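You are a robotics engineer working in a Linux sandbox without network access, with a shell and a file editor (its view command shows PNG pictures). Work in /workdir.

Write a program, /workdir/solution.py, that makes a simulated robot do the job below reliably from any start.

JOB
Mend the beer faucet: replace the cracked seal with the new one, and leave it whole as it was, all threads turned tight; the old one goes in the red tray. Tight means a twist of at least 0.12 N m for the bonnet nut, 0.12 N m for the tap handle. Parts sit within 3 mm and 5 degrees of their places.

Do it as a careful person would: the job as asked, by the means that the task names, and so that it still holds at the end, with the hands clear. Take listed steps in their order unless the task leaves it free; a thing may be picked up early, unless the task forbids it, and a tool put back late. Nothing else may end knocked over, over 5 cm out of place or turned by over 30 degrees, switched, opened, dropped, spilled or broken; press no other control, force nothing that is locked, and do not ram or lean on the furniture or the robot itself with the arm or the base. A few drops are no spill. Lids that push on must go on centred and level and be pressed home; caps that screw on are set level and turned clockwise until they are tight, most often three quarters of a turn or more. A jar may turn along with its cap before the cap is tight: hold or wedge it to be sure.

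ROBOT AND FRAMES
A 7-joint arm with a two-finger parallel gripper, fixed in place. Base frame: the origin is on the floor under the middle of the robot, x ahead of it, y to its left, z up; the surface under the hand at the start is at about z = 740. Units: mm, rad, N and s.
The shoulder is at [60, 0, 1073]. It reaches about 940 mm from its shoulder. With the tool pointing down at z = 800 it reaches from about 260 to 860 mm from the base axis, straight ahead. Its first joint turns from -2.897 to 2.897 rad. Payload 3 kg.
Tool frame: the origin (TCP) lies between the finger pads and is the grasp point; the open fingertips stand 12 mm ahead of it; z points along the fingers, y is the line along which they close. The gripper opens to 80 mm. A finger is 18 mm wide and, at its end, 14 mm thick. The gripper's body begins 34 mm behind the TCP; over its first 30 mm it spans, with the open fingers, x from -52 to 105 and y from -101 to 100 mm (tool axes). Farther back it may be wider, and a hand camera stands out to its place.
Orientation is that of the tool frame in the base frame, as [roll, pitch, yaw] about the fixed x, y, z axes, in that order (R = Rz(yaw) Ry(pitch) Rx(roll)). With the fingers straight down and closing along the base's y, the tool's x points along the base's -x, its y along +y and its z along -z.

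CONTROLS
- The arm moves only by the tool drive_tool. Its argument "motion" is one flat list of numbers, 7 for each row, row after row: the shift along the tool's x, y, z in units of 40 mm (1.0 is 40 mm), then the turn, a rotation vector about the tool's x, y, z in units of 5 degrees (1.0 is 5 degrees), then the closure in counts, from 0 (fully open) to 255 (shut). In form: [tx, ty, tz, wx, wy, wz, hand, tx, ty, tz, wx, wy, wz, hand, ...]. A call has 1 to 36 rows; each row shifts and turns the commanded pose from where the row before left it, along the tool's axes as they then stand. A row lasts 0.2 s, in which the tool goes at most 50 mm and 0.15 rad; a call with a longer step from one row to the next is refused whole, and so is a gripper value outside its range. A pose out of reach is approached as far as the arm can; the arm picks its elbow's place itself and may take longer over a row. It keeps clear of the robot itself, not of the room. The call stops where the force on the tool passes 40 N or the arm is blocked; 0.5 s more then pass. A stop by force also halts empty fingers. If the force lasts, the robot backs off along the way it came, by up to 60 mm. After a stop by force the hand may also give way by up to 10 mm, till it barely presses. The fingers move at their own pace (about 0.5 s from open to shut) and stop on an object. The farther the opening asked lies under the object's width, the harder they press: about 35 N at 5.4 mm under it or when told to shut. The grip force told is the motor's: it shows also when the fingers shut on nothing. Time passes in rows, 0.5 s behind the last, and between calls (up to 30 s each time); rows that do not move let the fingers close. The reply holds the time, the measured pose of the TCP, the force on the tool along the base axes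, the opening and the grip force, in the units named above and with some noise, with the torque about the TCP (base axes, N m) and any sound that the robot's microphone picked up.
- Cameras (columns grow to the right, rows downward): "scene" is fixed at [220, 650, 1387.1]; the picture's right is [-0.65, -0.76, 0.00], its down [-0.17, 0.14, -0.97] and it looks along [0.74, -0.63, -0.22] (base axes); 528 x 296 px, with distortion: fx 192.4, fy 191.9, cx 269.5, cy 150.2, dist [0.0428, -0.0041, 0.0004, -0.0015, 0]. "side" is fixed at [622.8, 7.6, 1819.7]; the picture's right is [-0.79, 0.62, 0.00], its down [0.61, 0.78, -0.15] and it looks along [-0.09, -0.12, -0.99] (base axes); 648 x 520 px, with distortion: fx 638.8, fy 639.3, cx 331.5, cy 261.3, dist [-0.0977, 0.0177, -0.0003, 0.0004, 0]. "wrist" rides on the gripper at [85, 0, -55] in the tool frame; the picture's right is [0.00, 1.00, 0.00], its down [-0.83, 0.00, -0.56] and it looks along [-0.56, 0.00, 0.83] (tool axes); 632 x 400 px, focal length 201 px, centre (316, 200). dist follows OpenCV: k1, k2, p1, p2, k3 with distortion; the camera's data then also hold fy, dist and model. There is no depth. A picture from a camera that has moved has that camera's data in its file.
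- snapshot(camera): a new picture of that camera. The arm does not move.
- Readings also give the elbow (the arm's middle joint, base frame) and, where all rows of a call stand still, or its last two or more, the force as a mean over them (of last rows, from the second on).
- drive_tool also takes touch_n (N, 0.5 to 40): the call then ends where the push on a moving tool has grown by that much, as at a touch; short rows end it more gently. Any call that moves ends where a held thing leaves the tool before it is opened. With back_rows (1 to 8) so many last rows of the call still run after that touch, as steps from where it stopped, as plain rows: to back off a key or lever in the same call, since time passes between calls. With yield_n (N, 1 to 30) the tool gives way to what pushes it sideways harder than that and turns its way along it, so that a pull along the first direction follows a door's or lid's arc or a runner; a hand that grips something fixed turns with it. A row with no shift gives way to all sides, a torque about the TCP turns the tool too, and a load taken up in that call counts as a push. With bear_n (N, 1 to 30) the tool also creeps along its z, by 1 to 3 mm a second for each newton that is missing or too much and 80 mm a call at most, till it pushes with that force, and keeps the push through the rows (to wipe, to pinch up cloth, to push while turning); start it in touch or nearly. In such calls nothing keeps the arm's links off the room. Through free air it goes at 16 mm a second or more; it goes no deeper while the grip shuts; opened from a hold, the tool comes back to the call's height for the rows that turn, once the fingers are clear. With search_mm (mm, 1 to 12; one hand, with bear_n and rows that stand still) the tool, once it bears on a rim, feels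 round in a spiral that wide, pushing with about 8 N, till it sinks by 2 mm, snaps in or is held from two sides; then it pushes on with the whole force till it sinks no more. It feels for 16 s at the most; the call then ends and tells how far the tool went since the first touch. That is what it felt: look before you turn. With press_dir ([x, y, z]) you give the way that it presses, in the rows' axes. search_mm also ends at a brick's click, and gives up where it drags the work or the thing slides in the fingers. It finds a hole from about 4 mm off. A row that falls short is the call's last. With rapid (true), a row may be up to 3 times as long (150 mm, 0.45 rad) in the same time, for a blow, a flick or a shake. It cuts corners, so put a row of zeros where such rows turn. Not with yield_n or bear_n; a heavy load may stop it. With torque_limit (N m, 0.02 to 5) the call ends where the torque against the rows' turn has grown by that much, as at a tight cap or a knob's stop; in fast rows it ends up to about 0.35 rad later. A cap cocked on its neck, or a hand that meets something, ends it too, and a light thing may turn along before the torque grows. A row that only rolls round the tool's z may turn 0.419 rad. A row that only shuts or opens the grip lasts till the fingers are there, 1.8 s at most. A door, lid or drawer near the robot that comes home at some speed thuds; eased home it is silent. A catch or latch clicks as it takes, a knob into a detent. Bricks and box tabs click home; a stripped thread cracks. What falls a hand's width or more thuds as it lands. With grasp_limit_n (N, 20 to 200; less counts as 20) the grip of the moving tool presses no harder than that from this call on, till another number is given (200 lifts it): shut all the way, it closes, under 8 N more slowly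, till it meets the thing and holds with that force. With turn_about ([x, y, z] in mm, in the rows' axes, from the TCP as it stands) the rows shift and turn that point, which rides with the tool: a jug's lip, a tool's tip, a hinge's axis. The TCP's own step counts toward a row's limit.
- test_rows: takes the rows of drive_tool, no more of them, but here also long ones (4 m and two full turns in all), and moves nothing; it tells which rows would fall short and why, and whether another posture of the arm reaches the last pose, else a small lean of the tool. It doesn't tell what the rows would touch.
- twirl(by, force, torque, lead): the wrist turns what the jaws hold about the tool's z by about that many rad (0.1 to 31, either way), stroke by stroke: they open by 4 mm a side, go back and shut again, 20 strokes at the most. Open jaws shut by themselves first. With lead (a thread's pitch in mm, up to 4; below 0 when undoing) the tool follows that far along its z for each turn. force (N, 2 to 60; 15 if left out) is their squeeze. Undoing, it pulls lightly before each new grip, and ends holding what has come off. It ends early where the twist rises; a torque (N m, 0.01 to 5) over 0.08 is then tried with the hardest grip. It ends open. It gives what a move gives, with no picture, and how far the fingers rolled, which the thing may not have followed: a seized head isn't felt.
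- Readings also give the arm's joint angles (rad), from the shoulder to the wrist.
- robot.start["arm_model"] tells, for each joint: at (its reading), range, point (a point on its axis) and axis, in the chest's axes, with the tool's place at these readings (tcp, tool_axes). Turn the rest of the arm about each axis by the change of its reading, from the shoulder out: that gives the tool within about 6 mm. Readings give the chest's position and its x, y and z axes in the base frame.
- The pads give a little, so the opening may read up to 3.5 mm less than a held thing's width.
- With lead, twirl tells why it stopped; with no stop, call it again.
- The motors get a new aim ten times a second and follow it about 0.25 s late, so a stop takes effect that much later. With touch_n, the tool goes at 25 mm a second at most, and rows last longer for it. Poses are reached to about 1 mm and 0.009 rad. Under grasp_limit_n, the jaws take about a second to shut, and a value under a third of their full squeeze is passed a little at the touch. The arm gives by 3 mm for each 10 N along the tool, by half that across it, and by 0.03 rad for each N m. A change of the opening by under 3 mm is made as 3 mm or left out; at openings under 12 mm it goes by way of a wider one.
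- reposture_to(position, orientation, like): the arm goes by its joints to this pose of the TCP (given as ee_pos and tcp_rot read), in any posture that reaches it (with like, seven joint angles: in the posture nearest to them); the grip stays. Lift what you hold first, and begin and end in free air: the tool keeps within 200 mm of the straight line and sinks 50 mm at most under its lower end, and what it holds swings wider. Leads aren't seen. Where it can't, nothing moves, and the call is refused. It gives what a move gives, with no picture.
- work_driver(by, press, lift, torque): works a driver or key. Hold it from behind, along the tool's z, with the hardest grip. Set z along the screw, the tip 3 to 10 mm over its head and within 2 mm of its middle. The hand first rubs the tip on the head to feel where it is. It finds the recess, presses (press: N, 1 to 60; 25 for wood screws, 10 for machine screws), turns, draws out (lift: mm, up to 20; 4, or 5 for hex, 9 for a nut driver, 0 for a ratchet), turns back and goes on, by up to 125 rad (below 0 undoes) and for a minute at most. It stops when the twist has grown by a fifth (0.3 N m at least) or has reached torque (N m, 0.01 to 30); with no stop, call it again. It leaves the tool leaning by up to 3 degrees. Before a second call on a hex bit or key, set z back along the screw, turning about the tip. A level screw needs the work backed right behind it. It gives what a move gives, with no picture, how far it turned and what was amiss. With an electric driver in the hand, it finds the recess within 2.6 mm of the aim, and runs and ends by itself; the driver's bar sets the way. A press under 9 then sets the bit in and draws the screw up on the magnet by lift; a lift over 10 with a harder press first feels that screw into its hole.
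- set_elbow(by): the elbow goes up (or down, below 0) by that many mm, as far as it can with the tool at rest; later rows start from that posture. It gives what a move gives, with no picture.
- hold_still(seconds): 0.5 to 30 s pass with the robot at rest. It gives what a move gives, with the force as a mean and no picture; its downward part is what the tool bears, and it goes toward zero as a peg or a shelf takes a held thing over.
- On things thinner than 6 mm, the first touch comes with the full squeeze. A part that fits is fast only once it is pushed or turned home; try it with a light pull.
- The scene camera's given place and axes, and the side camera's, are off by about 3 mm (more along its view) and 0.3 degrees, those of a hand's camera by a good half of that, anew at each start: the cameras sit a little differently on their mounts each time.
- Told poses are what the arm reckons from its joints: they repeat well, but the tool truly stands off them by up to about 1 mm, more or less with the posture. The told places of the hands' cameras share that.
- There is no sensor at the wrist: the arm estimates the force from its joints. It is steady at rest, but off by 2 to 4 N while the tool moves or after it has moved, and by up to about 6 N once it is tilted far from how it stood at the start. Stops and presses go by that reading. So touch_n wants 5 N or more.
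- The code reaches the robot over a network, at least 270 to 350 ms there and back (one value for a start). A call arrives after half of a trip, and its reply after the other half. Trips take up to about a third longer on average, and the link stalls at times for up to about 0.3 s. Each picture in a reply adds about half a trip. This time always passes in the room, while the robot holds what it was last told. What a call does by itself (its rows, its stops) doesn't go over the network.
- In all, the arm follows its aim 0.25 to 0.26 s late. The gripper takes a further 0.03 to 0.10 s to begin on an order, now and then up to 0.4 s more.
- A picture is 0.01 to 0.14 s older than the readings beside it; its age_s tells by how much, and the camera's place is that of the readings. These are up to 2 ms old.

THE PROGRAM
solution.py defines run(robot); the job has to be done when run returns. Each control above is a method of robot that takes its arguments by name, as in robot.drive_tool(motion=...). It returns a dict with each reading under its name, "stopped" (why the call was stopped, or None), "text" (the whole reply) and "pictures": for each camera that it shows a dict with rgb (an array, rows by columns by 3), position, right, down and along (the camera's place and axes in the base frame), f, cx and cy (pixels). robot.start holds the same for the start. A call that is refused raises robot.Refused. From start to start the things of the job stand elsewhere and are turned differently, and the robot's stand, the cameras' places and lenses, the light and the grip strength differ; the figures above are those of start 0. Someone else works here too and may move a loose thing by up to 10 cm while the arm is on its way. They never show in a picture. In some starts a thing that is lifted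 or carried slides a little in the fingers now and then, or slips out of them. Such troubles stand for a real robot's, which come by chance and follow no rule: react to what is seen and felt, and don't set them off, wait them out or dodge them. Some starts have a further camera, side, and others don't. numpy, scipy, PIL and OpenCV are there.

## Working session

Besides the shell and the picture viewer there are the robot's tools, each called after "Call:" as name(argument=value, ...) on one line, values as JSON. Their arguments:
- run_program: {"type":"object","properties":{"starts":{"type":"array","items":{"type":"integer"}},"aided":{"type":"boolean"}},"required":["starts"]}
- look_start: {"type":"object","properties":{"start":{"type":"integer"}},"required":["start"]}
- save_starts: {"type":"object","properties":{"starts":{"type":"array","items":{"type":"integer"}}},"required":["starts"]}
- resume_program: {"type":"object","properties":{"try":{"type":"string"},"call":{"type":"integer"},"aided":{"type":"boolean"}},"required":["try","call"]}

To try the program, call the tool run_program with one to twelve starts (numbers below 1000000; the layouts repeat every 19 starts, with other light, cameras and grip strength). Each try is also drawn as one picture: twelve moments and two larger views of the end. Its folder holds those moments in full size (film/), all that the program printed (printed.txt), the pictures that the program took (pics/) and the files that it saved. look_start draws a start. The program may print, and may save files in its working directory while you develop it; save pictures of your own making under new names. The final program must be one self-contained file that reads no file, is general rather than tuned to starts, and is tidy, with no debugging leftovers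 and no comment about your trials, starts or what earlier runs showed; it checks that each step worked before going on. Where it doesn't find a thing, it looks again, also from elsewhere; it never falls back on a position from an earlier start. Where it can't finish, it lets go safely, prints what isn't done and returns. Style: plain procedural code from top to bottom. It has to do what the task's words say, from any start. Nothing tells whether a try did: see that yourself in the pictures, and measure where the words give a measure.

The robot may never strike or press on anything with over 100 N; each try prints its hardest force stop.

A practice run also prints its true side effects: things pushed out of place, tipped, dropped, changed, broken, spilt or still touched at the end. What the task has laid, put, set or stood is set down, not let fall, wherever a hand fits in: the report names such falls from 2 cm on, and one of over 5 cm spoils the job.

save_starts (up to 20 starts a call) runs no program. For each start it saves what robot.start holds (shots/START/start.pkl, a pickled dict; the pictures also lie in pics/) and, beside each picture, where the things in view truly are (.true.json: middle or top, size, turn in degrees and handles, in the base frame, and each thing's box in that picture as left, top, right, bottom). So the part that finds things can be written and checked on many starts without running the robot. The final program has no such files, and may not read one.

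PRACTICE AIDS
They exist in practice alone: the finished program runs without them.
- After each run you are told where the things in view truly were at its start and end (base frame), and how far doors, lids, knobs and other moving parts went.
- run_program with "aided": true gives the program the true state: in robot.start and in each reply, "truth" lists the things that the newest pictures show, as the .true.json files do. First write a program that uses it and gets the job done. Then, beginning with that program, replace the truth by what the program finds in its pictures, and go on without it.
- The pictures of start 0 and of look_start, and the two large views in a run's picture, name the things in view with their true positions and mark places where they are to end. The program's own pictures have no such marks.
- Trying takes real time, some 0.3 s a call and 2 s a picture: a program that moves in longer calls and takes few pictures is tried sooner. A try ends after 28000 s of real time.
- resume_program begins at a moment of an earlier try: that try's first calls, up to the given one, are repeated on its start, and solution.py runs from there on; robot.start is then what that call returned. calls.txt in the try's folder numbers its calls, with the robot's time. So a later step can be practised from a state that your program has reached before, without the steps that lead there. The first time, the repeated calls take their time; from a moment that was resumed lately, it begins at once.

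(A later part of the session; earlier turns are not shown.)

```bash
cd /workdir && sed -n 1,520p dev.py
```

```text
"""Replaces the cracked seal of a beer faucet, guided by the wrist camera and by touch.

Lengths are in mm, angles in rad, places in the robot's base frame. A part's "foot" is the
middle of its underside. A "heading" is the compass direction in which the wrist camera looks.
"""
import json  #DEV
from contextlib import suppress
from itertools import islice
from types import SimpleNamespace as Record

import cv2
import numpy as np
from scipy import ndimage
from scipy.spatial.transform import Rotation

UP = np.array([0.0, 0.0, 1.0])
SHOULDER = np.array([60.0, 0.0, 0.0])
BENCH = 740.0                   # height of the bench top
STEM_TOP = BENCH + 158
HIGH = BENCH + 250              # at this height the hand clears the faucet
OVER_LEAFLET = BENCH + 360      # and at this one, with a part in it, the leaflet behind the faucet
TIP = 12.0                      # the fingertips stand this far ahead of the TCP
FINGER = 18.0                   # and are this wide
HOVER = 32.0                    # things are measured with their top this far under the TCP
ROLL_LEFT, ROLL_RIGHT = -3.2, 0.3       # the last joint's stroke when screwing
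TURNS = np.linspace(-1.3, 3.3, 47)      # headings that suit the wrist, counted from straight outward
FORWARD, BACKWARD = 0.43, -0.77         # how far the hand can lean while it is near the bench

# The ground map: a label for each cell of a grid on the bench's plane.
OTHER, BARE, MATTED, TRAY = range(4)
LEVELS = np.array([0.0, 0.0, 6.0, 4.0])         # their heights over the bench
CELL = 4.0
CELLS = np.stack(np.meshgrid(np.arange(-700, 1150, CELL), np.arange(-1100, 1100, CELL), [BENCH],
                             indexing="ij"), -1)[:, :, 0]

# The faucet as blocks about its stem: (half width, from, to toward the spout, height).
FAUCET = [(60, -120, 70, 12), (16, -112, 54, 128), (28, -88, -60, 128), (8, -8, 8, 160)]

# The parts. seat: height of the foot on the faucet; grip: height of the TCP over the foot when held;
# rim: radius of the underside's rim; force: limit of the squeeze (N); pitch: of its thread, if any;
# area: range of its size in a picture (mm^2); tints: colour weights that make it stand out;
# shapes: its outlines as (height, radius) profiles, with sign -1 for a hole.
HANDLE = Record(name="tap handle", width=26, height=82, seat=BENCH + 142, grip=56, rim=6.5, force=200,
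                pitch=1.6, colour="black", area=(250, 2600), tints=[(-0.33, -0.33, -0.33)],
                shapes=[(1, [(14, 8.5), (66, 13), (79, 12), (82, 10)])])
NUT = Record(name="bonnet nut", width=27, height=21, seat=BENCH + 107, grip=20, rim=12, force=200,
             pitch=1.5, colour="chrome", area=(150, 1200), tints=[(0.2, 0.3, 0.5), (0.5, -1, 0.5), (-0.5, -0.5, 1)],
             shapes=[(1, [(21, 13.5)]), (-1, [(21, 4.8)])])
OLD_SEAL = Record(name="cracked seal", width=18, height=8, seat=BENCH + 115, grip=13.5, rim=6.5, force=20,
                  pitch=0, colour="brown", area=(40, 500), tints=[(1, -1, 0), (-1, 1, 0)],
                  shapes=[(1, [(0, 9), (8, 9)])])
NEW_SEAL = Record(name="new seal", width=18, height=8, seat=BENCH + 115, grip=13.5, rim=6.5, force=20,
                  pitch=0, colour="blue", area=(60, 600), tints=[(-1, 0, 1)],
                  shapes=[(1, [(0, 9), (8, 9)])])
STEM = Record(name="stem", height=0, tints=[(0.5, 0.5, -1)], shapes=[(1, [(-16, 3.7), (-0.7, 3.8), (0, 3.3)])])

# Ways over the mast on the robot's stand, as (bearing, radius, height, heading, lean).
OVER_MAST = [
    [(2.4, 540, 1250, 2.0, 0), (3.0, 560, 1700, 3.0, 1.57), (3.0, 300, 1750, 3.0, 1.57), (1.0, 300, 1750, 1.0, 1.57)],
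    [(2.4, 600, 1250, 2.0, 0), (2.8, 480, 1700, 2.8, 1.0), (2.8, 300, 1750, 2.8, 1.57), (1.0, 300, 1750, 1.0, 1.57)],
    [(2.4, 540, 1250, 2.0, 0), (3.0, 560, 1550, 3.0, 1.0), (3.0, 250, 1850, 3.0, 2.2), (1.0, 250, 1850, 1.0, 2.2)],
]


class Trouble(Exception):
    """A step did not work out."""


def log(*a):  #DEV
    with open("trace.txt", "a") as f:  #DEV
        print(*[np.round(x, 2) if isinstance(x, (float, np.ndarray)) else x for x in a], file=f)  #DEV
def say(*a):  #DEV
    log("##", *a)  #DEV
    if a[0] not in ("ring", "top", "slide", "tight", "level", "axis"): print(*[np.round(x, 1) if isinstance(x, (float, np.ndarray)) else x for x in a])  #DEV
# ---------------------------------------------------------------- geometry

def wrap(angle, middle=0.0):
    return (angle - middle + np.pi) % (2 * np.pi) - np.pi + middle


def unit(angle):
    return np.stack([np.cos(angle), np.sin(angle), 0.0 * angle], -1)


def at(p, z):
    return np.array([p[0], p[1], z], float)


def apart(p, q):
    return np.linalg.norm((p - q)[..., :2], axis=-1)


def bearing(p):
    return np.arctan2(p[..., 1] - SHOULDER[1], p[..., 0] - SHOULDER[0])


def radius(p):
    return apart(p, SHOULDER)


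def polar(angle, r, z):
    return at(SHOULDER + r * unit(angle), z)


def spin(vector):
    return Rotation.from_rotvec(vector).as_matrix()


def heading(R):
    return np.arctan2(-R[0, 1], R[1, 1])


def facing(head, lean=0.0):
    """The tool's orientation with the fingers down, leaning toward the heading."""
    return spin(head * UP) @ spin([0.0, -lean, 0.0]) @ np.diag([-1.0, 1.0, -1.0])


# ---------------------------------------------------------------- motion

def note(bot, reply):
    bot.p = np.array(reply["ee_pos"], float)
    bot.R = Rotation.from_euler("xyz", reply["tcp_rot"]).as_matrix()
    bot.roll = reply["joint angles"][6]
    bot.width = reply["grip_width"]
    log(f"    t{reply['t']} p{reply['ee_pos']} r{reply['tcp_rot']} F{reply['ft_force']} Tz{reply['torque'][2]} w{bot.width} q7 {bot.roll} {(reply['stopped'] or '')[:170]}", *[f"{k}={v}" for k, v in reply.items() if "sound" in k or "heard" in k])  #DEV
    if reply["stopped"] and "as much as was asked" not in reply["stopped"] and "torque grew" not in reply["stopped"]: say("STOP", reply["t"], reply["stopped"][:160])  #DEV


def row(bot, shift=(0, 0, 0), turn=(0, 0, 0)):
    """One row of drive_tool; shift and turn are in the tool's axes."""
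    return [*(np.asarray(shift) / 40), *(np.degrees(turn) / 5), 255 * (1 - bot.opening / 80)]


def drive(bot, rows, **options):
    """Runs the rows and tells whether they were stopped by a touch or a torque asked for."""
    for first in range(0, len(rows), 36):
        motion = [float(x) for one in rows[first:first + 36] for x in one]
        reply = bot.robot.drive_tool(motion=motion, **options)
        note(bot, reply)
        if bot.held and bot.width < 0.56 * bot.held_width:
            name, bot.held, bot.in_hand = bot.held.name, None, None
            bot.places[name] = at(bot.p, BENCH)
            raise Trouble(f"the {name} slipped out of the fingers")
        if "out of reach" in reply["text"]:
            raise Trouble("a pose was out of reach")
        if reply["stopped"]:
            if not options.keys() & {"touch_n", "torque_limit", "search_mm"}:
                raise Trouble(f"the arm was stopped: {reply['stopped']}")
            return True
    return False


def path(bot, p0, R0, head0, p1, R1, head1, step, most=999):
    """Rows that swing round the shoulder from one pose to another, by unwrapped headings."""
    a, b = (np.array([bearing(p), radius(p), p[2]]) for p in (p0, p1))
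    lean0, lean1 = spin(-head0 * UP) @ R0, spin(-head1 * UP) @ R1
    tilt = Rotation.from_matrix(lean0.T @ lean1).as_rotvec()
    length = np.linalg.norm((b - a) * [max(a[1], b[1]), 1, 1])
    count = int(np.clip(np.ceil(max(length / step, (np.linalg.norm(tilt) + abs(head1 - head0)) / 0.145)), 1, most))
    rows = []
    for s in np.arange(1, count + 1) / count:
        p, R = polar(*(a + (b - a) * s)), spin((head0 + (head1 - head0) * s) * UP) @ lean0 @ spin(tilt * s)
        rows.append(row(bot, R0.T @ (p - p0), Rotation.from_matrix(R0.T @ R).as_rotvec()))
        p0, R0 = p, R
    return rows


def move(bot, p, R=None, step=35.0, **options):
    head0 = wrap(heading(bot.R), bearing(bot.p) - bot.roll)
    R, head1 = (bot.R, head0) if R is None else (R, wrap(heading(R), bearing(p) + 0.9))
    step = min(step, 16) if bot.held else step
    return drive(bot, path(bot, bot.p, bot.R, head0, p, R, head1, step), **options)


def settle(bot, p, R=None, step=15.0):
    """Moves, then takes out what the arm has left of the way."""
    move(bot, p, R, step)
    for _ in range(4):
        if apart(p, bot.p) < 0.4 and abs(p[2] - bot.p[2]) < 0.8:
            break
        drive(bot, [row(bot, 0.7 * bot.R.T @ (p - bot.p))])


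def rise(bot, z, step=20.0):
    if bot.p[2] < z - 1:
        move(bot, at(bot.p, z), step=step)


def lower(bot, z, force=6, step=1.5):
    """Goes straight down to z at most, and tells whether something was touched on the way."""
    return move(bot, at(bot.p, z), step=step, touch_n=force) or bot.p[2] > z + 2


def carry_height(part):
    """At this height of the TCP the held part clears the stem, even if it slides down a little."""
    return STEM_TOP + part.grip + 12 + 0.3 * part.height


def behind_faucet(bot, p):
    return (p - bot.axis) @ unit(bot.front) > 60


def transit(bot, p, R):
    """Goes to a pose over the bench, rising first."""
    if behind_faucet(bot, bot.p) or behind_faucet(bot, p):
        rise(bot, OVER_LEAFLET)
        move(bot, at(p, OVER_LEAFLET), R)
    else:
        rise(bot, p[2])
    move(bot, p, R)


def approach(bot, p, R):
    """Goes down among the things on the bench, slowly, and backs off if it meets one."""
    start = bot.p
    if move(bot, p, R, touch_n=12):
        bot.bumps.append((p, heading(R)))
        move(bot, start)
        raise Trouble("the hand met something on its way down")


def jaws(bot, opening):
    bot.held, bot.in_hand, bot.opening = None, None, opening
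    drive(bot, [row(bot)])


def grasp(bot, part, slack=2.5):
    bot.opening = 0
    drive(bot, [row(bot)], grasp_limit_n=part.force)
    if abs(bot.width - part.width + 0.5) > slack:
        raise Trouble(f"the fingers missed the {part.name}")
    bot.held, bot.held_width = part, bot.width


def withdraw(bot, z):
    """Takes the hand straight up toward z as far as the arm can, and straightens it there."""
    with suppress(Trouble):
        rise(bot, z, 15)
    move(bot, polar(bearing(bot.p), min(radius(bot.p), 770), max(z, bot.p[2])), facing(heading(bot.R)), step=20)


def roll_rows(bot, goal):
    count = int(np.ceil(abs(goal - bot.roll) / 0.41 + 1e-6))
    return [row(bot, turn=(0, 0, (goal - bot.roll) / count))] * count


# ---------------------------------------------------------------- vision

def look(bot, tag=""):
    """A wrist picture with the camera's place corrected, and masks of the colours in it."""
    reply = bot.robot.snapshot(camera="wrist")  #DEV
    bot.n += 1; bot.truth = reply.get("truth")  #DEV
    with open("log.jsonl", "a") as f:  #DEV
        f.write(json.dumps(dict(n=bot.n, tag=tag, p=bot.p.tolist(), R=bot.R.tolist(), w=bot.width, lens=bot.lens.tolist(), held=bot.held and bot.held.name, truth=reply.get("truth"))) + "\n")  #DEV
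    log("  LOOK", bot.n, tag, *[f"{t['name']} {t['centre']} {t['tilt']};" for t in reply.get("truth") or [] if t["name"] in ("new seal", "cracked seal", "bonnet nut", "tap handle")])  #DEV
    return describe(bot, reply["pictures"]["wrist"])  #DEV
    return describe(bot, bot.robot.snapshot(camera="wrist")["pictures"]["wrist"])


def describe(bot, picture):
    view = Record(rgb=picture["rgb"].astype(np.float32), f=picture["f"],
                  position=np.array(picture["position"]) - bot.R @ bot.lens,
                  axes=np.array([picture["right"], picture["down"], picture["along"]]),
                  centre=np.array([picture["cx"], picture["cy"]]) - 0.5)
    v, u = np.indices(view.rgb.shape[:2])
    side = np.abs(u - view.centre[0])
    hand = (v > 365) | (v > 248) & (side < 128 + 0.9 * (v - 248)) & (side > (66 if bot.width > 75 else -1))
    view.clear = ~(hand | (v > 160) & (side < 45) & (bot.held is not None))

    smooth = cv2.GaussianBlur(view.rgb, (0, 0), 0.7) / 255
    hue, sat, val = cv2.split(cv2.cvtColor(smooth, cv2.COLOR_RGB2HSV))
    lit = val > 0.12
    view.olive = lit & (hue > 30) & (hue < 78) & (sat > 0.25) & (sat < 0.75)
    view.brown = lit & (hue >= 14)
    if bot.bench_colour is not None:
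        bench_hue, bench_sat = bot.bench_colour
        view.olive &= (np.abs(hue - bench_hue) < 14) & (sat > bench_sat - 0.13)
        view.brown &= (hue < bench_hue - 7) & (sat > bench_sat + 0.1)
    view.green = lit & (hue > 95) & (hue < 185) & (sat > 0.25)
    view.blue = lit & (hue > 195) & (hue < 240) & (sat > 0.42)
    view.red = lit & ((hue < 14) | (hue > 345)) & (sat > 0.42)
    view.brown |= ndimage.binary_fill_holes(view.red) & ~view.red
    view.black = (val < 0.2) & (sat * val < 0.06)
    view.ground = BARE * view.olive + MATTED * view.green + TRAY * view.red
    view.chrome = (view.ground == OTHER) & ~view.black & (sat < 0.4)
    view.hue, view.sat = hue, sat
    return view


def project(view, points):
    d = (points - view.position) @ view.axes.T
    return view.centre + view.f * d[..., :2] / np.maximum(d[..., 2:], 1e-3)


def onto_plane(view, pixels, z):
    rays = np.concatenate([(pixels - view.centre) / view.f, np.ones_like(pixels[..., :1])], -1) @ view.axes
    return view.position + rays * (z - view.position[2]) / np.minimum(rays[..., 2:], -1e-3)


def read(layer, pixels, order=1):
    """Values of a picture layer at the pixels; zero outside the picture."""
    return ndimage.map_coordinates(layer, [pixels[..., 1], pixels[..., 0]], order=order, output=float)


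def outline(view, part, foot):
    """Points on the part's silhouette, from its foot, and their normals in the picture."""
    circle = unit(np.linspace(0, 2 * np.pi, 60, endpoint=False))
    points, normals = [], []
    for sign, profile in part.shapes:
        cloud = np.vstack([height * UP + r * circle for height, r in profile])
        if hasattr(part, "way"):
            cloud = cloud @ spin(np.pi / 2 * unit(part.way + np.pi / 2)).T + part.height * UP
        pixels = project(view, foot + cloud)
        hull = cv2.convexHull(pixels.astype(np.float32), returnPoints=False).ravel()
        hull = np.append(hull, hull[0])
        edges = np.diff(pixels[hull], axis=0)
        lengths = np.linalg.norm(edges, axis=1)
        way = np.append(0, np.cumsum(lengths))
        marks = np.linspace(0.01, way[-1], int(np.clip(way[-1] / 2, 24, 150)), endpoint=False)
        k = np.searchsorted(way, marks) - 1
        points.append(np.stack([np.interp(marks, way, c) for c in cloud[hull].T], 1))
        normals.append(sign * edges[k, ::-1] * [1, -1] / lengths[k, None])
    points, normals = np.vstack(points), np.vstack(normals)
    real = points[:, 2] > -15       # the stem's outline is open at its lower end
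    return points[real], normals[real]


def contrast(layer, pixels, normals):
    return read(layer, pixels - normals) - read(layer, pixels + normals)


def fit(view, part, guess, reach=8.0):
    """Lays the part's outline on the picture's edges: its foot, and the share of it that matches."""
    points, normals = outline(view, part, guess)
    offsets = np.arange(-reach, reach + 0.1, np.clip(reach / 25, 0.8, 2.2))
    feet = guess + np.stack(np.meshgrid(offsets, offsets, [0.0]), -1).reshape(-1, 3)
    pixels = project(view, feet[:, None] + points)
    results = []
    for tint in part.tints:
        layer = view.rgb @ np.float32(tint)
        steps = contrast(layer, pixels, 2 * normals)
        scores = (steps / np.sqrt(np.abs(steps) + 4)).mean(1)
        for _ in range(3):
            results.append(refine(view, layer, part, feet[scores.argmax()]))
            scores[apart(feet, feet[scores.argmax()]) < 2.5] = -np.inf
    foot, match = max(results, key=lambda result: result[1])
    log("  fit", part.name, foot, "off", (foot - guess)[:2], "match", match)  #DEV
    return foot, match


def refine(view, layer, part, guess):
    foot = guess
    for span in (3.0, 2.5, 2.0, 2.0):
        points, normals = outline(view, part, foot)
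        pixels = project(view, foot + points)
        across = np.arange(-span, span + 0.01, 0.1)
        steps = contrast(layer, pixels + across[:, None, None] * normals, 0.8 * normals)
        peak = steps.max(0)
        crest = np.maximum(steps - 0.6 * peak, 0) + 1e-9
        miss = across @ crest / crest.sum(0)
        sharp = (peak > 5) & (np.abs(across[steps.argmax(0)]) < span - 0.15)
        J = np.stack([((project(view, foot + points + e) - pixels) * normals).sum(1) for e in np.eye(3)], 1)
        shift = np.zeros(3)
        for _ in range(8):
            weighted = J.T * sharp * np.minimum(peak / 25, 1) / (1 + 4 * (miss - J @ shift) ** 2)
            shift = np.linalg.solve(weighted @ J + np.diag([0.01, 0.01, 0.1]),
                                    weighted @ miss + 0.1 * (guess[2] - foot[2]) * UP)
        foot = foot + shift
    top = onto_plane(view, project(view, foot + part.height * UP), guess[2] + part.height)
    return at(top, guess[2]), np.mean(sharp & (np.abs(miss - J @ shift) < 0.8))


def top_edge(part):
    """The part with only its upper edge for an outline, which shows even if the rest is hidden."""
    return Record(name=part.name, height=part.height, tints=part.tints, shapes=[(1, [(part.height, part.width / 2)])])


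def level_grid(middle, reach, step):
    offsets = np.arange(-reach, reach + 0.1, step)
    return middle + np.stack(np.meshgrid(offsets, offsets, [0.0], indexing="ij"), -1)[:, :, 0]


def fit_on_edge(view, seal, guess):
    """The foot, heading and match of a seal that stands on its edge."""
    shapes = [(1, [(-seal.height / 2, seal.width / 2), (seal.height / 2, seal.width / 2)])]
    way = 0.0
    for spread in (np.arange(0, np.pi, 0.17), np.linspace(-0.16, 0.16, 9)):
        models = [Record(name=seal.name, height=seal.width / 2, tints=seal.tints, shapes=shapes, way=one)
                  for one in way + spread]
        foot, match, way = max(((*fit(view, model, guess, 16), model.way) for model in models), key=lambda one: one[1])
    return foot, way, match


def fit_lying_handle(view, guess):
    """The foot (under its thickest place), heading and match of the handle as it lies on its side.

    Its outline is lost among shadows, so its black body and bright ferrule are matched as areas."""
    points, window = level_grid(guess, 126, 1.5), level_grid(0 * UP, 72, 1.5)
    pixels = project(view, points + 11 * UP)
    grey = view.clear & (view.sat < 0.5)
    black, bright = read(grey & view.black, pixels), read(grey & ~view.black, pixels)
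    heights, radii = np.transpose(HANDLE.shapes[0][1])
    results = []
    for way in np.arange(0, 2 * np.pi, 0.06):
        along, across = window @ unit(way) + heights[radii.argmax()], window @ unit(way + np.pi / 2)
        outside = np.maximum(np.abs(across) - np.interp(along, heights, radii), np.abs(along - 41) - 41)
        body, ferrule, around = (mask / mask.sum() for mask in (
            (outside < 0) & (along > 16), (outside < 0) & (along < 12), (outside > 2) & (outside < 7)))
        scores = cv2.filter2D(black, -1, body - around) + 0.4 * cv2.filter2D(bright, -1, ferrule - body)
        scores[apart(points, guess) > 55] = -np.inf
        results.append((points.reshape(-1, 3)[scores.argmax()], way, scores.max()))
    log("  lying", *max(results, key=lambda result: result[2]))  #DEV
    return max(results, key=lambda result: result[2])


def knurls(view, place):
    """The heading of the nut's axis if it lies on its side there, and how plainly it shows.

    Its outline is lost in what it mirrors, but its knurls show as stripes along its axis."""
    points = level_grid(place + (NUT.width - 3) * UP, 24, 0.6)
    patch = np.log(read(view.rgb.mean(2), project(view, points)) + 30)
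    slopes = np.gradient(patch - ndimage.gaussian_filter(patch, 3))
    doubled = (slopes[0] + 1j * slopes[1]) ** 2
    stripes = np.average(doubled / (np.abs(doubled) + 0.004), weights=np.exp(-apart(points, place) ** 2 / 100))
    log("  knurls", np.angle(stripes) / 2 + np.pi / 2, np.abs(stripes))  #DEV
    return np.angle(stripes) / 2 + np.pi / 2, np.abs(stripes)


def round_about(view, layer, centre, distance):
    """Values of a picture layer along a level circle."""
    return read(layer, project(view, centre + distance * unit(np.linspace(0, 2 * np.pi, 48))))


def cell_of(points):
    index = np.round((points - CELLS[0, 0])[..., :2] / CELL).astype(int)
    return tuple(np.moveaxis(np.clip(index, 0, np.array(CELLS.shape[:2]) - 1), -1, 0))


def ground_in(view):
    """The ground map as this view shows it, and which of its cells the view shows."""
    pixels = project(view, CELLS)
    seen = read(view.clear, pixels, 0) > 0
    return read(view.ground, pixels, 0).astype(int) * seen, seen


def update_ground(bot, view):
    ground, seen = ground_in(view)
    fresh = seen & (apart(CELLS, view.position) < 260)
    bot.ground[fresh] = ground[fresh]


def sizes(mask):
    """For each element of the mask, the size of the patch that it belongs to."""
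    labels, _ = ndimage.label(mask)
    return np.bincount(labels.ravel())[labels] * mask


def largest(mask):
    size = sizes(mask)
    return mask & (size == size.max())


def room(mask):
    """For each cell of the ground map, the distance to the nearest cell of the mask."""
    return cv2.distanceTransform(np.uint8(~mask), cv2.DIST_L2, cv2.DIST_MASK_PRECISE) * CELL


def convex(mask):
    filled = np.zeros(mask.shape, np.uint8)
    if mask.any():
        cv2.fillConvexPoly(filled, cv2.convexHull(cv2.findNonZero(mask.astype(np.uint8))), 1)
    return filled > 0


def blobs(bot, view, part):
    """Places on the bench where a patch of the part's colour and size lies."""
    pixels = np.stack(np.indices(view.clear.shape)[::-1], -1).astype(float)
    heights = ndimage.maximum_filter(relief(bot, part), 3)
    free = view.clear.copy()
    for height in range(30, 200, 10):
        free &= heights[cell_of(onto_plane(view, pixels, BENCH + height))] < height
    raised = heights[cell_of(onto_plane(view, pixels, BENCH + 10))] >= 12
    floor = (view.ground != OTHER) | raised
    mask = sizes(~ndimage.binary_closing(getattr(view, part.colour) & free, iterations=2)) < 400
    if part is not HANDLE:
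        mask &= bot.bench[cell_of(onto_plane(view, pixels, BENCH))]
    if part is NUT:
        mask &= ~raised
    labels, _ = ndimage.label(ndimage.binary_opening(mask, iterations=part.width // 9))
    off_bench = room(bot.bench)
    places = []
    for label, box in enumerate(ndimage.find_objects(labels), 1):
        box = tuple(slice(max(s.start - 7, 0), s.stop + 7) for s in box)
        patch = labels[box] == label
        p = onto_plane(view, pixels[box][patch].mean(0), BENCH + 0.6 * part.height)
        ray = p - view.position
        depth = ray @ view.axes[2]
        area = patch.sum() * depth ** 3 / np.linalg.norm(ray) / view.f ** 2
        thickness = 2 * ndimage.distance_transform_edt(patch).max() * depth / view.f
        if part is HANDLE and thickness < 20 and np.median(view.sat[box][patch]) > 0.45:
            continue        # a strip of shadow, which keeps the ground's colour
        if part.area[0] < area < part.area[1] and off_bench[cell_of(p)] < 30 and 270 < radius(p) < 860:
            around = ndimage.binary_dilation(patch, iterations=6) & ~ndimage.binary_dilation(patch, iterations=3)
            if np.mean(floor[box][around]) > 0.4:
                places.append(at(p, BENCH))
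                log("  blob", part.name, p, area, np.mean(floor[box][around]))  #DEV
    return places


# ---------------------------------------------------------------- finding the work

def leave_start(bot):
    """Brings the hand to a first vantage point, over the stand's mast if that is in the way."""
    bot.opening = 80
    side = float(np.clip(bearing(bot.p), -1.2, 1.2))
    for detour in [[]] + OVER_MAST:
        p, R, head = bot.p, bot.R, wrap(heading(bot.R), bearing(bot.p) - bot.roll)
        legs = []
        for angle, r, z, goal, lean in detour + [(side, 500, 1190, side, -0.2)]:
            legs.append((p, R, head, polar(angle, r, z), facing(goal, lean), goal))
```

```bash
cd /workdir && cp final_v6.py solution.py && sed -n 520,900p dev.py
```

```text
            legs.append((p, R, head, polar(angle, r, z), facing(goal, lean), goal))
            p, R, head = legs[-1][3:]
        rows = [one for leg in legs for one in path(bot, *leg, 35.0, 36 // len(legs))]
        if "would fall short" not in bot.robot.test_rows(motion=[float(x) for one in rows for x in one]):
            log("route", len(detour) and OVER_MAST.index(detour) + 1)  #DEV
            for leg in legs:
                drive(bot, path(bot, bot.p, bot.R, wrap(heading(bot.R), leg[2]), *leg[3:], 35.0))
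            return
    raise Trouble("there is no way from the start to the bench")


def survey(bot, middle):
    """Three views from high over the bench."""
    bot.opening = 80
    rise(bot, HIGH)
    views = []
    for angle in np.minimum(middle + np.array([0.33, 0, -0.33]), 1.7):
        move(bot, polar(angle, 590, 1130), facing(angle, -0.3))
        views.append(look(bot, "survey"))
    return views


def map_bench(bot, views):
    votes = np.array([ground_in(view)[0] for view in views])
    bot.ground = np.array([(votes == label).sum(0) * (label != OTHER) for label in range(4)]).argmax(0)
    bot.surveyed = bot.ground.copy()
    agreed = (votes != OTHER).sum(0) >= 2
    bot.bench = convex(largest(ndimage.binary_opening(ndimage.binary_closing(agreed), iterations=4)))


def spot_handle(bot, views):
    """Where a black upright of the handle's size stands at the faucet's height, or None."""
    feet = CELLS[bot.bench] + (HANDLE.seat - BENCH) * UP
    core = feet[:, None] + np.arange(24, 72, 6)[:, None] * UP
    scores = []
    for view in views:
        toward = feet - view.position
        aside = 21 * unit(np.arctan2(toward[:, 1], toward[:, 0]) + np.pi / 2)[:, None]
        black = (view.black & view.clear).astype(float)
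        inner, left, right = (read(black, project(view, core + d)).mean(1) for d in (0, aside, -aside))
        scores.append(inner - (left + right) / 2)
    score = np.sum(scores, 0)
    log("  handle score", score.max() if len(score) else None)  #DEV
    return feet[score.argmax()] if len(feet) and score.max() > 1.2 else None


def centre_on_handle(bot, foot):
    """Views the handle from three sides, which gives both its axis and the camera's offset."""
    move(bot, at(foot, HIGH + 40), facing(bearing(foot)))
    foot, match = fit(look(bot, "above"), HANDLE, foot, 16)
    if match < 0.6:
        return False
    equations, readings = [], []
    for turn in (2.9, 1.35, -0.2):
        move(bot, foot + (HANDLE.height + HOVER) * UP, facing(bearing(foot) + turn))
        found, match = fit(look(bot, "ring"), HANDLE, foot)
        if match < 0.6:
            return False
        equations.append(np.hstack([np.eye(2), bot.R[:2, :2]]))
        readings.append(found[:2])
    equations, readings = np.vstack(equations), np.hstack(readings)
    solution = np.linalg.lstsq(equations, readings, rcond=None)[0]
    say("ring", solution, np.abs(equations @ solution - readings).max())  #DEV
    if np.abs(equations @ solution - readings).max() > 1.0:
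        return False
    bot.axis, bot.lens = at(solution, 0), bot.lens + at(solution[2:], 0)
    return True


def find_front(bot):
    """The heading from which the faucet is seen side on, spout to the left, by the edges of its plate."""
    half, start, end, _ = FAUCET[0]
    heads = np.radians(np.arange(360))
    scores = 0
    for margin in (-8, -4, 4, 8):
        edge = [(-half - margin, y, 0) for y in np.linspace(start, end, 30)]
        edge += [(x, y, 0) for x in np.linspace(-half, half, 15) for y in (start - margin, end + margin)]
        points = bot.axis + np.array(edge) @ spin(-heads[:, None] * UP)
        scores = scores + np.sign(margin) * (bot.ground[cell_of(points)] != OTHER).mean(1)
    return wrap(heads[scores.argmax()], bearing(bot.axis))


def find_faucet(bot):
    leave_start(bot)
    first = bearing(bot.p)
    for angle in np.clip(first + np.array([0, -0.8, 0.5, -1.6, 0]), -2.0, 1.7):
        move(bot, polar(angle, 500, 1190), facing(angle, -0.2))
        bot.bench_colour = None
        view = look(bot, "first")
        bare = (ground_in(view)[0] == BARE) & (radius(CELLS) > 250) & (radius(CELLS) < 1000)
        bare = largest(ndimage.binary_opening(ndimage.binary_closing(bare), iterations=6))
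        if bare.sum() * CELL ** 2 < 200 ** 2:
            continue
        pixels = project(view, CELLS[bare])
        bot.bench_colour = np.median(read(view.hue, pixels, 0)), np.median(read(view.sat, pixels, 0))
        views = survey(bot, bearing(CELLS[convex(bare)].mean(0)))
        map_bench(bot, views)
        foot = spot_handle(bot, views)
        if foot is not None and centre_on_handle(bot, foot):
            views = survey(bot, bearing(bot.axis) - 0.08)
            map_bench(bot, views)
            bot.front = find_front(bot)
            log("front", bot.front - bearing(bot.axis))  #DEV
            seals = [p for view in views for p in blobs(bot, view, NEW_SEAL)]
            if seals:
                bot.places[NEW_SEAL.name] = seals[len(seals) // 2]
            return
        rise(bot, 1130)
    raise Trouble("the faucet was not found")


def sight_stem(bot):
    """Measures the bare stem's place anew, since the faucet stands loose and shifts a little.

    Its top may glare, so only its sides are trusted, and three lines of sight are crossed."""
    bot.opening = 80
    for lost in (False, False, True, False):
        if lost:
            transit(bot, at(bot.axis, HIGH), facing(bot.front))
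            bot.axis = at(fit(look(bot, "stem wide"), STEM, at(bot.axis, STEM_TOP), 110)[0], 0)
        normals, offsets = [], []
        for turn in (-0.5, 0.55, 0):
            transit(bot, at(bot.axis, STEM_TOP + TIP + 6), facing(bot.front + turn))
            view = look(bot, "stem")
            found, match = fit(view, STEM, at(bot.axis, STEM_TOP), 8)
            across = np.cross(UP, found - view.position)[:2] / apart(found, view.position)
            if match > 0.5:
                normals.append(across)
                offsets.append(across @ found[:2])
        if len(normals) > 1:
            axis = at(np.linalg.lstsq(normals, offsets, rcond=None)[0], 0)
            say("axis", axis - bot.axis, len(normals), np.abs(normals @ axis[:2] - offsets).max())  #DEV
            if np.abs(normals @ axis[:2] - offsets).max() < 0.6:
                shift, bot.axis = apart(axis, bot.axis), axis
                if shift < (5 if len(normals) == 3 else 1.5):
                    return
    raise Trouble("the faucet's stem was not found")


# ---------------------------------------------------------------- room on the bench

def relief(bot, without):
    """Heights over the bench of all that stands on it, without one of the loose parts."""
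    ahead, left = ((CELLS - bot.axis) @ unit(bot.front + turn) for turn in (0, np.pi / 2))
    faucet = np.max([height * ((np.abs(ahead) < half) & (left > start) & (left < end))
                     for half, start, end, height in FAUCET], 0)
    heights = np.where(faucet > 0, faucet, LEVELS[bot.ground])
    tray = convex(largest((bot.ground == TRAY) & bot.bench))
    heights[tray] = np.where(room(~tray)[tray] < 14, 25, LEVELS[TRAY])
    things = (bot.ground == OTHER) & (room(~bot.bench) > 16) & (room(faucet > 0) > 8) & ~tray
    # What has come since the survey is sized by itself, or a part that has fallen against a thing would join it.
    surveyed = sizes(ndimage.binary_opening(things & (bot.surveyed == OTHER))) * CELL ** 2 > 3000
    heights[surveyed | (sizes(ndimage.binary_opening(things & ~surveyed)) * CELL ** 2 > 5000)] = 40
    leaflet = largest(surveyed & behind_faucet(bot, CELLS))
    if leaflet.any():
        depth = ahead - ahead[leaflet].min()
        foot = left[leaflet & (depth < 40)]
        slope = (depth >= 0) & (left >= foot.min()) & (left <= foot.max())
        heights[slope] = 20 * np.ceil(np.clip(depth[slope] / 11, 2, 14))
    for part in (HANDLE, NUT, OLD_SEAL, NEW_SEAL):
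        if part is not without and part.name in bot.places:
            heights[apart(CELLS, bot.places[part.name]) < part.width / 2 + 3] += part.height
    return heights


def hand_shape(lean, opening):
    """Points on the underside of the fingers, gripper, camera and wrist, from the TCP, at heading 0."""
    points = [(x, side * (opening / 2 + y), z) for x in (-9, 9) for side in (-1, 1)
              for y, z in ((0, 7), (14, 7), (26, -22))]
    points += [(x, y, -34) for x in (-28, 0, 28) for y in np.linspace(-101, 101, 15)]
    points += [(x, y, -38) for x in (-52, 50, 70, 88, 105) for y in (-20, 0, 20)]
    points += [(x, y, z) for x, z in ((110, -70), (88, -125), (88, -165)) for y in (-20, 0, 20)]
    points += [55 * unit(angle) + z * UP for angle in np.arange(0, 6.2, 0.35) for z in (-100, -170, -240)]
    return np.array(points) @ facing(0, lean).T


def gauge(bot, part):
    """Gives a function that rates headings for the hand at a place, in all of some poses (height, lean).

    The rating is the gap left to the things round the part, less what strains the arm or has failed."""
    land = relief(bot, part)
    levels = np.unique(land)
    gaps = [np.minimum(room(land >= level), 25) - np.minimum(room(land < level), 50) for level in levels]
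    gaps = np.array(gaps + [np.full(land.shape, 25)])

    def rate(place, headings, poses):
        shape = np.vstack([hand_shape(lean, part.width + 18) + height * UP for height, lean in poses])
        points = place[..., None, :] + shape @ spin(-headings[:, None] * UP)
        heights = points[..., 2] - BENCH
        gap = gaps[(np.searchsorted(levels, heights - 3), *cell_of(points))]
        tips, rest = (np.where(which, gap, 25).min(1) for which in (heights < 25, heights >= 25))
        turns = wrap(headings - bearing(place), 0.9)
        wrists = np.array([radius(place - 210 * np.sin(lean) * unit(headings)) for _, lean in poses])
        stretch = np.maximum(np.abs(wrists - 535) - 225, 0).max(0)
        strain = 2 * np.abs(turns) + 60 * (np.abs(turns - 1) > 2.4) + 3 * stretch
        failed = sum((apart(p, place) < 15) * (np.abs(wrap(headings - tried)) < 0.45) for p, tried in bot.bumps)
        return gap.min(1) + 6 * np.minimum(tips - 7, 0) + 3 * np.minimum(rest - 8, 0) - strain - 60 * failed
    return rate


def levels_round(bot, place, part, distance):
    return relief(bot, part)[cell_of(place + distance * unit(np.linspace(0, 2 * np.pi, 25)))]


def on_ground(bot, place, part):
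    """The place at the height of what a part there lies on."""
    around = levels_round(bot, place, part, part.width / 2 + 9)
    return at(place, BENCH + min(np.median(around), FAUCET[0][3]))


def hand_pose(bot, part, place, height, way=None, leans=(0.0, 0.12, 0.24, 0.35)):
    """The heading, lean and offset that keep the hand clearest of what is round a part on the bench.

    A part that lies along a way is best gripped across it, and the handle anywhere along its length."""
    headings = bearing(place) + TURNS if way is None else way + np.arange(0, 6.2, np.pi / 24)
    along = unit(headings if way is None else np.full_like(headings, way))
    askew = 0 if way is None else 1.5 * part.height * np.abs(np.sin(headings - way))
    offsets = {0: 0, -5: 8, 5: 8, **({-25: 12, -48: 16} if part is HANDLE and way is not None else {})}
    rate = gauge(bot, part)
    choices = []
    for lean in leans:
        for offset, cost in offsets.items():
            ratings = rate(place + offset * along, headings, [(height, lean)]) - askew - 50 * lean - cost
            choices.append((ratings.max(), ratings.argmax(), lean, offset))
    _, best, lean, offset = max(choices)
    log("  heading", wrap(headings[best] - bearing(place), 0.9), lean, offset, _)  #DEV
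    return headings[best], lean, offset * along[best]


def free_places(bot, part, poses):
    """Flat places with room for the hand in the poses, as (place, heading), the safest for the part first."""
    rate = gauge(bot, part)
    flat = np.maximum(room(bot.ground != BARE), room(bot.ground != MATTED)) > 32
    usable = flat & bot.bench & (np.abs(radius(CELLS) - 530) < 210) & (bearing(CELLS) < 1.6)
    spacing = np.minimum(room((bot.ground == TRAY) & bot.bench) + 80, 160)
    for name, place in bot.places.items():
        spacing = np.minimum(spacing, apart(CELLS, place) + (0 if HANDLE.name in (name, part.name) else 70))
    score = spacing + np.minimum(room(~bot.bench), 150) - 0.1 * apart(CELLS, bot.axis)
    score -= 80 * behind_faucet(bot, CELLS)
    for place in (CELLS + LEVELS[bot.ground, None] * UP)[usable][np.argsort(-score[usable])][::3]:
        ratings = rate(place, bearing(place) + TURNS, poses)
        if ratings.max() > 16:
            yield place, bearing(place) + TURNS[ratings.argmax()]


# ---------------------------------------------------------------- loose parts

def look_down_on(bot, place, tag=""):
    z = OVER_LEAFLET if behind_faucet(bot, place) else carry_height(bot.held) if bot.held else HIGH
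    transit(bot, polar(bearing(place), np.clip(radius(place) + (30 if bot.held else 0), 360, 750), z),
            facing(bearing(place)))
    view = look(bot, tag)
    update_ground(bot, view)
    return view


def seek(bot, part, false_leads):
    """Finds a loose part: from over its last place, else from all round the faucet."""
    bot.opening = 80
    last = bot.places.get(part.name, bot.axis - 120 * unit(bot.front))
    around = [bot.axis + r * unit(bot.front + turn)
              for r, turn in ((170, np.pi), (170, 1.9), (170, -1.9), (310, 1.8), (310, -1.8))]
    for place in [last] + around:
        for _ in range(3):
            found = [p for p in blobs(bot, look_down_on(bot, place, "high"), part)
                     if all(apart(p, lead) > 15 for lead in false_leads)]
            if not found:
                break
            nearest = min(found, key=lambda p: apart(p, last))
            if apart(nearest, place) < 40:
                bot.places[part.name] = nearest
                return on_ground(bot, nearest, part)
            place = nearest
    raise Trouble(f"the {part.name} was not found")


def posture(bot, view, part, guess):
    """How the part rests near the guess: ("upright", "upturned", "lying" or None, its foot, its heading)."""
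    foot, match = fit(view, part, guess, 14)
    if match < 0.65 and part is not HANDLE:
        foot, match = fit(view, top_edge(part), guess, 14)
    hole, face = (round_about(view, view.rgb.mean(2), foot + part.height * UP, share * part.width)
                  for share in (0.14, 0.34))
    if match > 0.58 and part is NUT:
        # Its top is plain, while its bore glitters.
        return "upturned" if np.abs(np.diff(np.log(face + 30))).mean() > 0.08 else "upright", foot, None
    if match > 0.58 and (part is HANDLE or hole.mean() < 0.55 * np.median(face)):
        return "upright", foot, None
    if part is HANDLE:
        foot, way, match = fit_lying_handle(view, guess)
        return "lying" if match > 0.6 else None, foot, way
    foot, way, match = (guess, *knurls(view, guess)) if part is NUT else fit_on_edge(view, part, guess)
    if np.cos(way - bot.way) < 0:
        way += np.pi        # its ends look alike, so the way in which it was last tipped decides
    coloured = round_about(view, getattr(view, part.colour), foot + part.width / 2 * UP, part.width / 4).mean()
    return "lying" if match > (0.14 if part is NUT else 0.45) and coloured > 0.25 else None, foot, way


def hover_over(bot, part):
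    """Brings the open hand close over the part, standing it up first if it has fallen.

    Gives its foot, the hand's orientation and offset for gripping it, and the last view."""
    false_leads = [place for name, place in bot.places.items() if name != part.name]
    for _ in range(12):
        foot = seek(bot, part, false_leads)
        head, bot.lean, offset = hand_pose(bot, part, foot, part.grip)
        R = facing(head, bot.lean)
        bot.opening = part.width + 22
        above = at(foot - 200 * R[:, 2], bot.p[2])
        move(bot, above, R)
        for _ in range(3):
            approach(bot, foot + part.height * UP - HOVER * R[:, 2], R)
            view = look(bot, "hover")
            state, found, way = posture(bot, view, part, foot)
            log("  posture", state, found, way)  #DEV
            if state != "upright":
                break
            if apart(found, foot) < 4:
                return found, R, offset, view
            foot = found
        move(bot, above)
        if state in ("upturned", "lying"):
            print(f"The {part.name} has fallen over; standing it up.")
            tip_over(bot, part, on_ground(bot, found, part), way)
            withdraw(bot, HIGH)
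        else:
            say("no match at hover", part.name)  #DEV
            false_leads.append(foot)
    raise Trouble(f"the {part.name} does not stand upright")


def pick(bot, part):
    """Takes a part from the bench."""
    foot, R, offset, view = hover_over(bot, part)
    to_grip = offset + part.height / 2 * UP - (part.grip - part.height / 2) * R[:, 2]
    bot.opening = part.width + (16 if part.pitch else 6)
    bot.bumps.append((foot, heading(R)))
    ready = foot + to_grip - (part.height - part.grip + TIP + 5) * (R[:, 2] if part.pitch else -UP)
    approach(bot, ready, R)
    settle(bot, ready, R)
    if part.pitch:
        approach(bot, foot + to_grip, R)
    else:
        # A seal is so flat that the fingertips are first set on the ground beside it.
        reach = TIP * np.cos(bot.lean) + FINGER / 2 * np.sin(bot.lean)
        lower(bot, BENCH + reach - 4, 6, 1)
        level = bot.p[2] - reach
        say("level", part.name, level - foot[2], 0)  #DEV
        if abs(level - foot[2]) > 3:
            foot = onto_plane(view, project(view, foot + part.height * UP), level + part.height)
        foot, to_grip = at(foot, level), at(to_grip, reach + 1.5)
    settle(bot, foot + to_grip, R)
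    grasp(bot, part)
    bot.bumps.pop()
    bot.in_hand = bot.R.T @ (foot - bot.p) * [1, 0, 1]
    look(bot, "gripped")  #DEV
    move(bot, bot.p + 25 * UP - 40 * at(R[:, 2], 0), step=10)


def set_down(bot, foot, head):
    """Lowers the held part until it stands at the foot given, and lets go of it there."""
    part = bot.held
    R = facing(head, bot.lean)
    goal = foot - R @ bot.in_hand
    slack = 14 + part.height / 3
    transit(bot, at(goal, bot.p[2]), R)
    approach(bot, goal + (slack + 4) * UP, R)
    touched = lower(bot, goal[2] - 8)
    log("  set", part.name, bot.p - goal, touched)  #DEV
    if not touched or bot.p[2] > goal[2] + slack:
        raise Trouble(f"the {part.name} found no footing")
    rise(bot, foot[2] + TIP + 2.2)      # fingertips that rest on the ground would catch as they open
    jaws(bot, part.width + 20)
    bot.places[part.name] = foot


def choose_place(bot, poses):
    """A free place for the held part, checked from above, and a heading that has room there."""
    bot.places.pop(bot.held.name, None)
    seen = []
    for _ in range(5):
```

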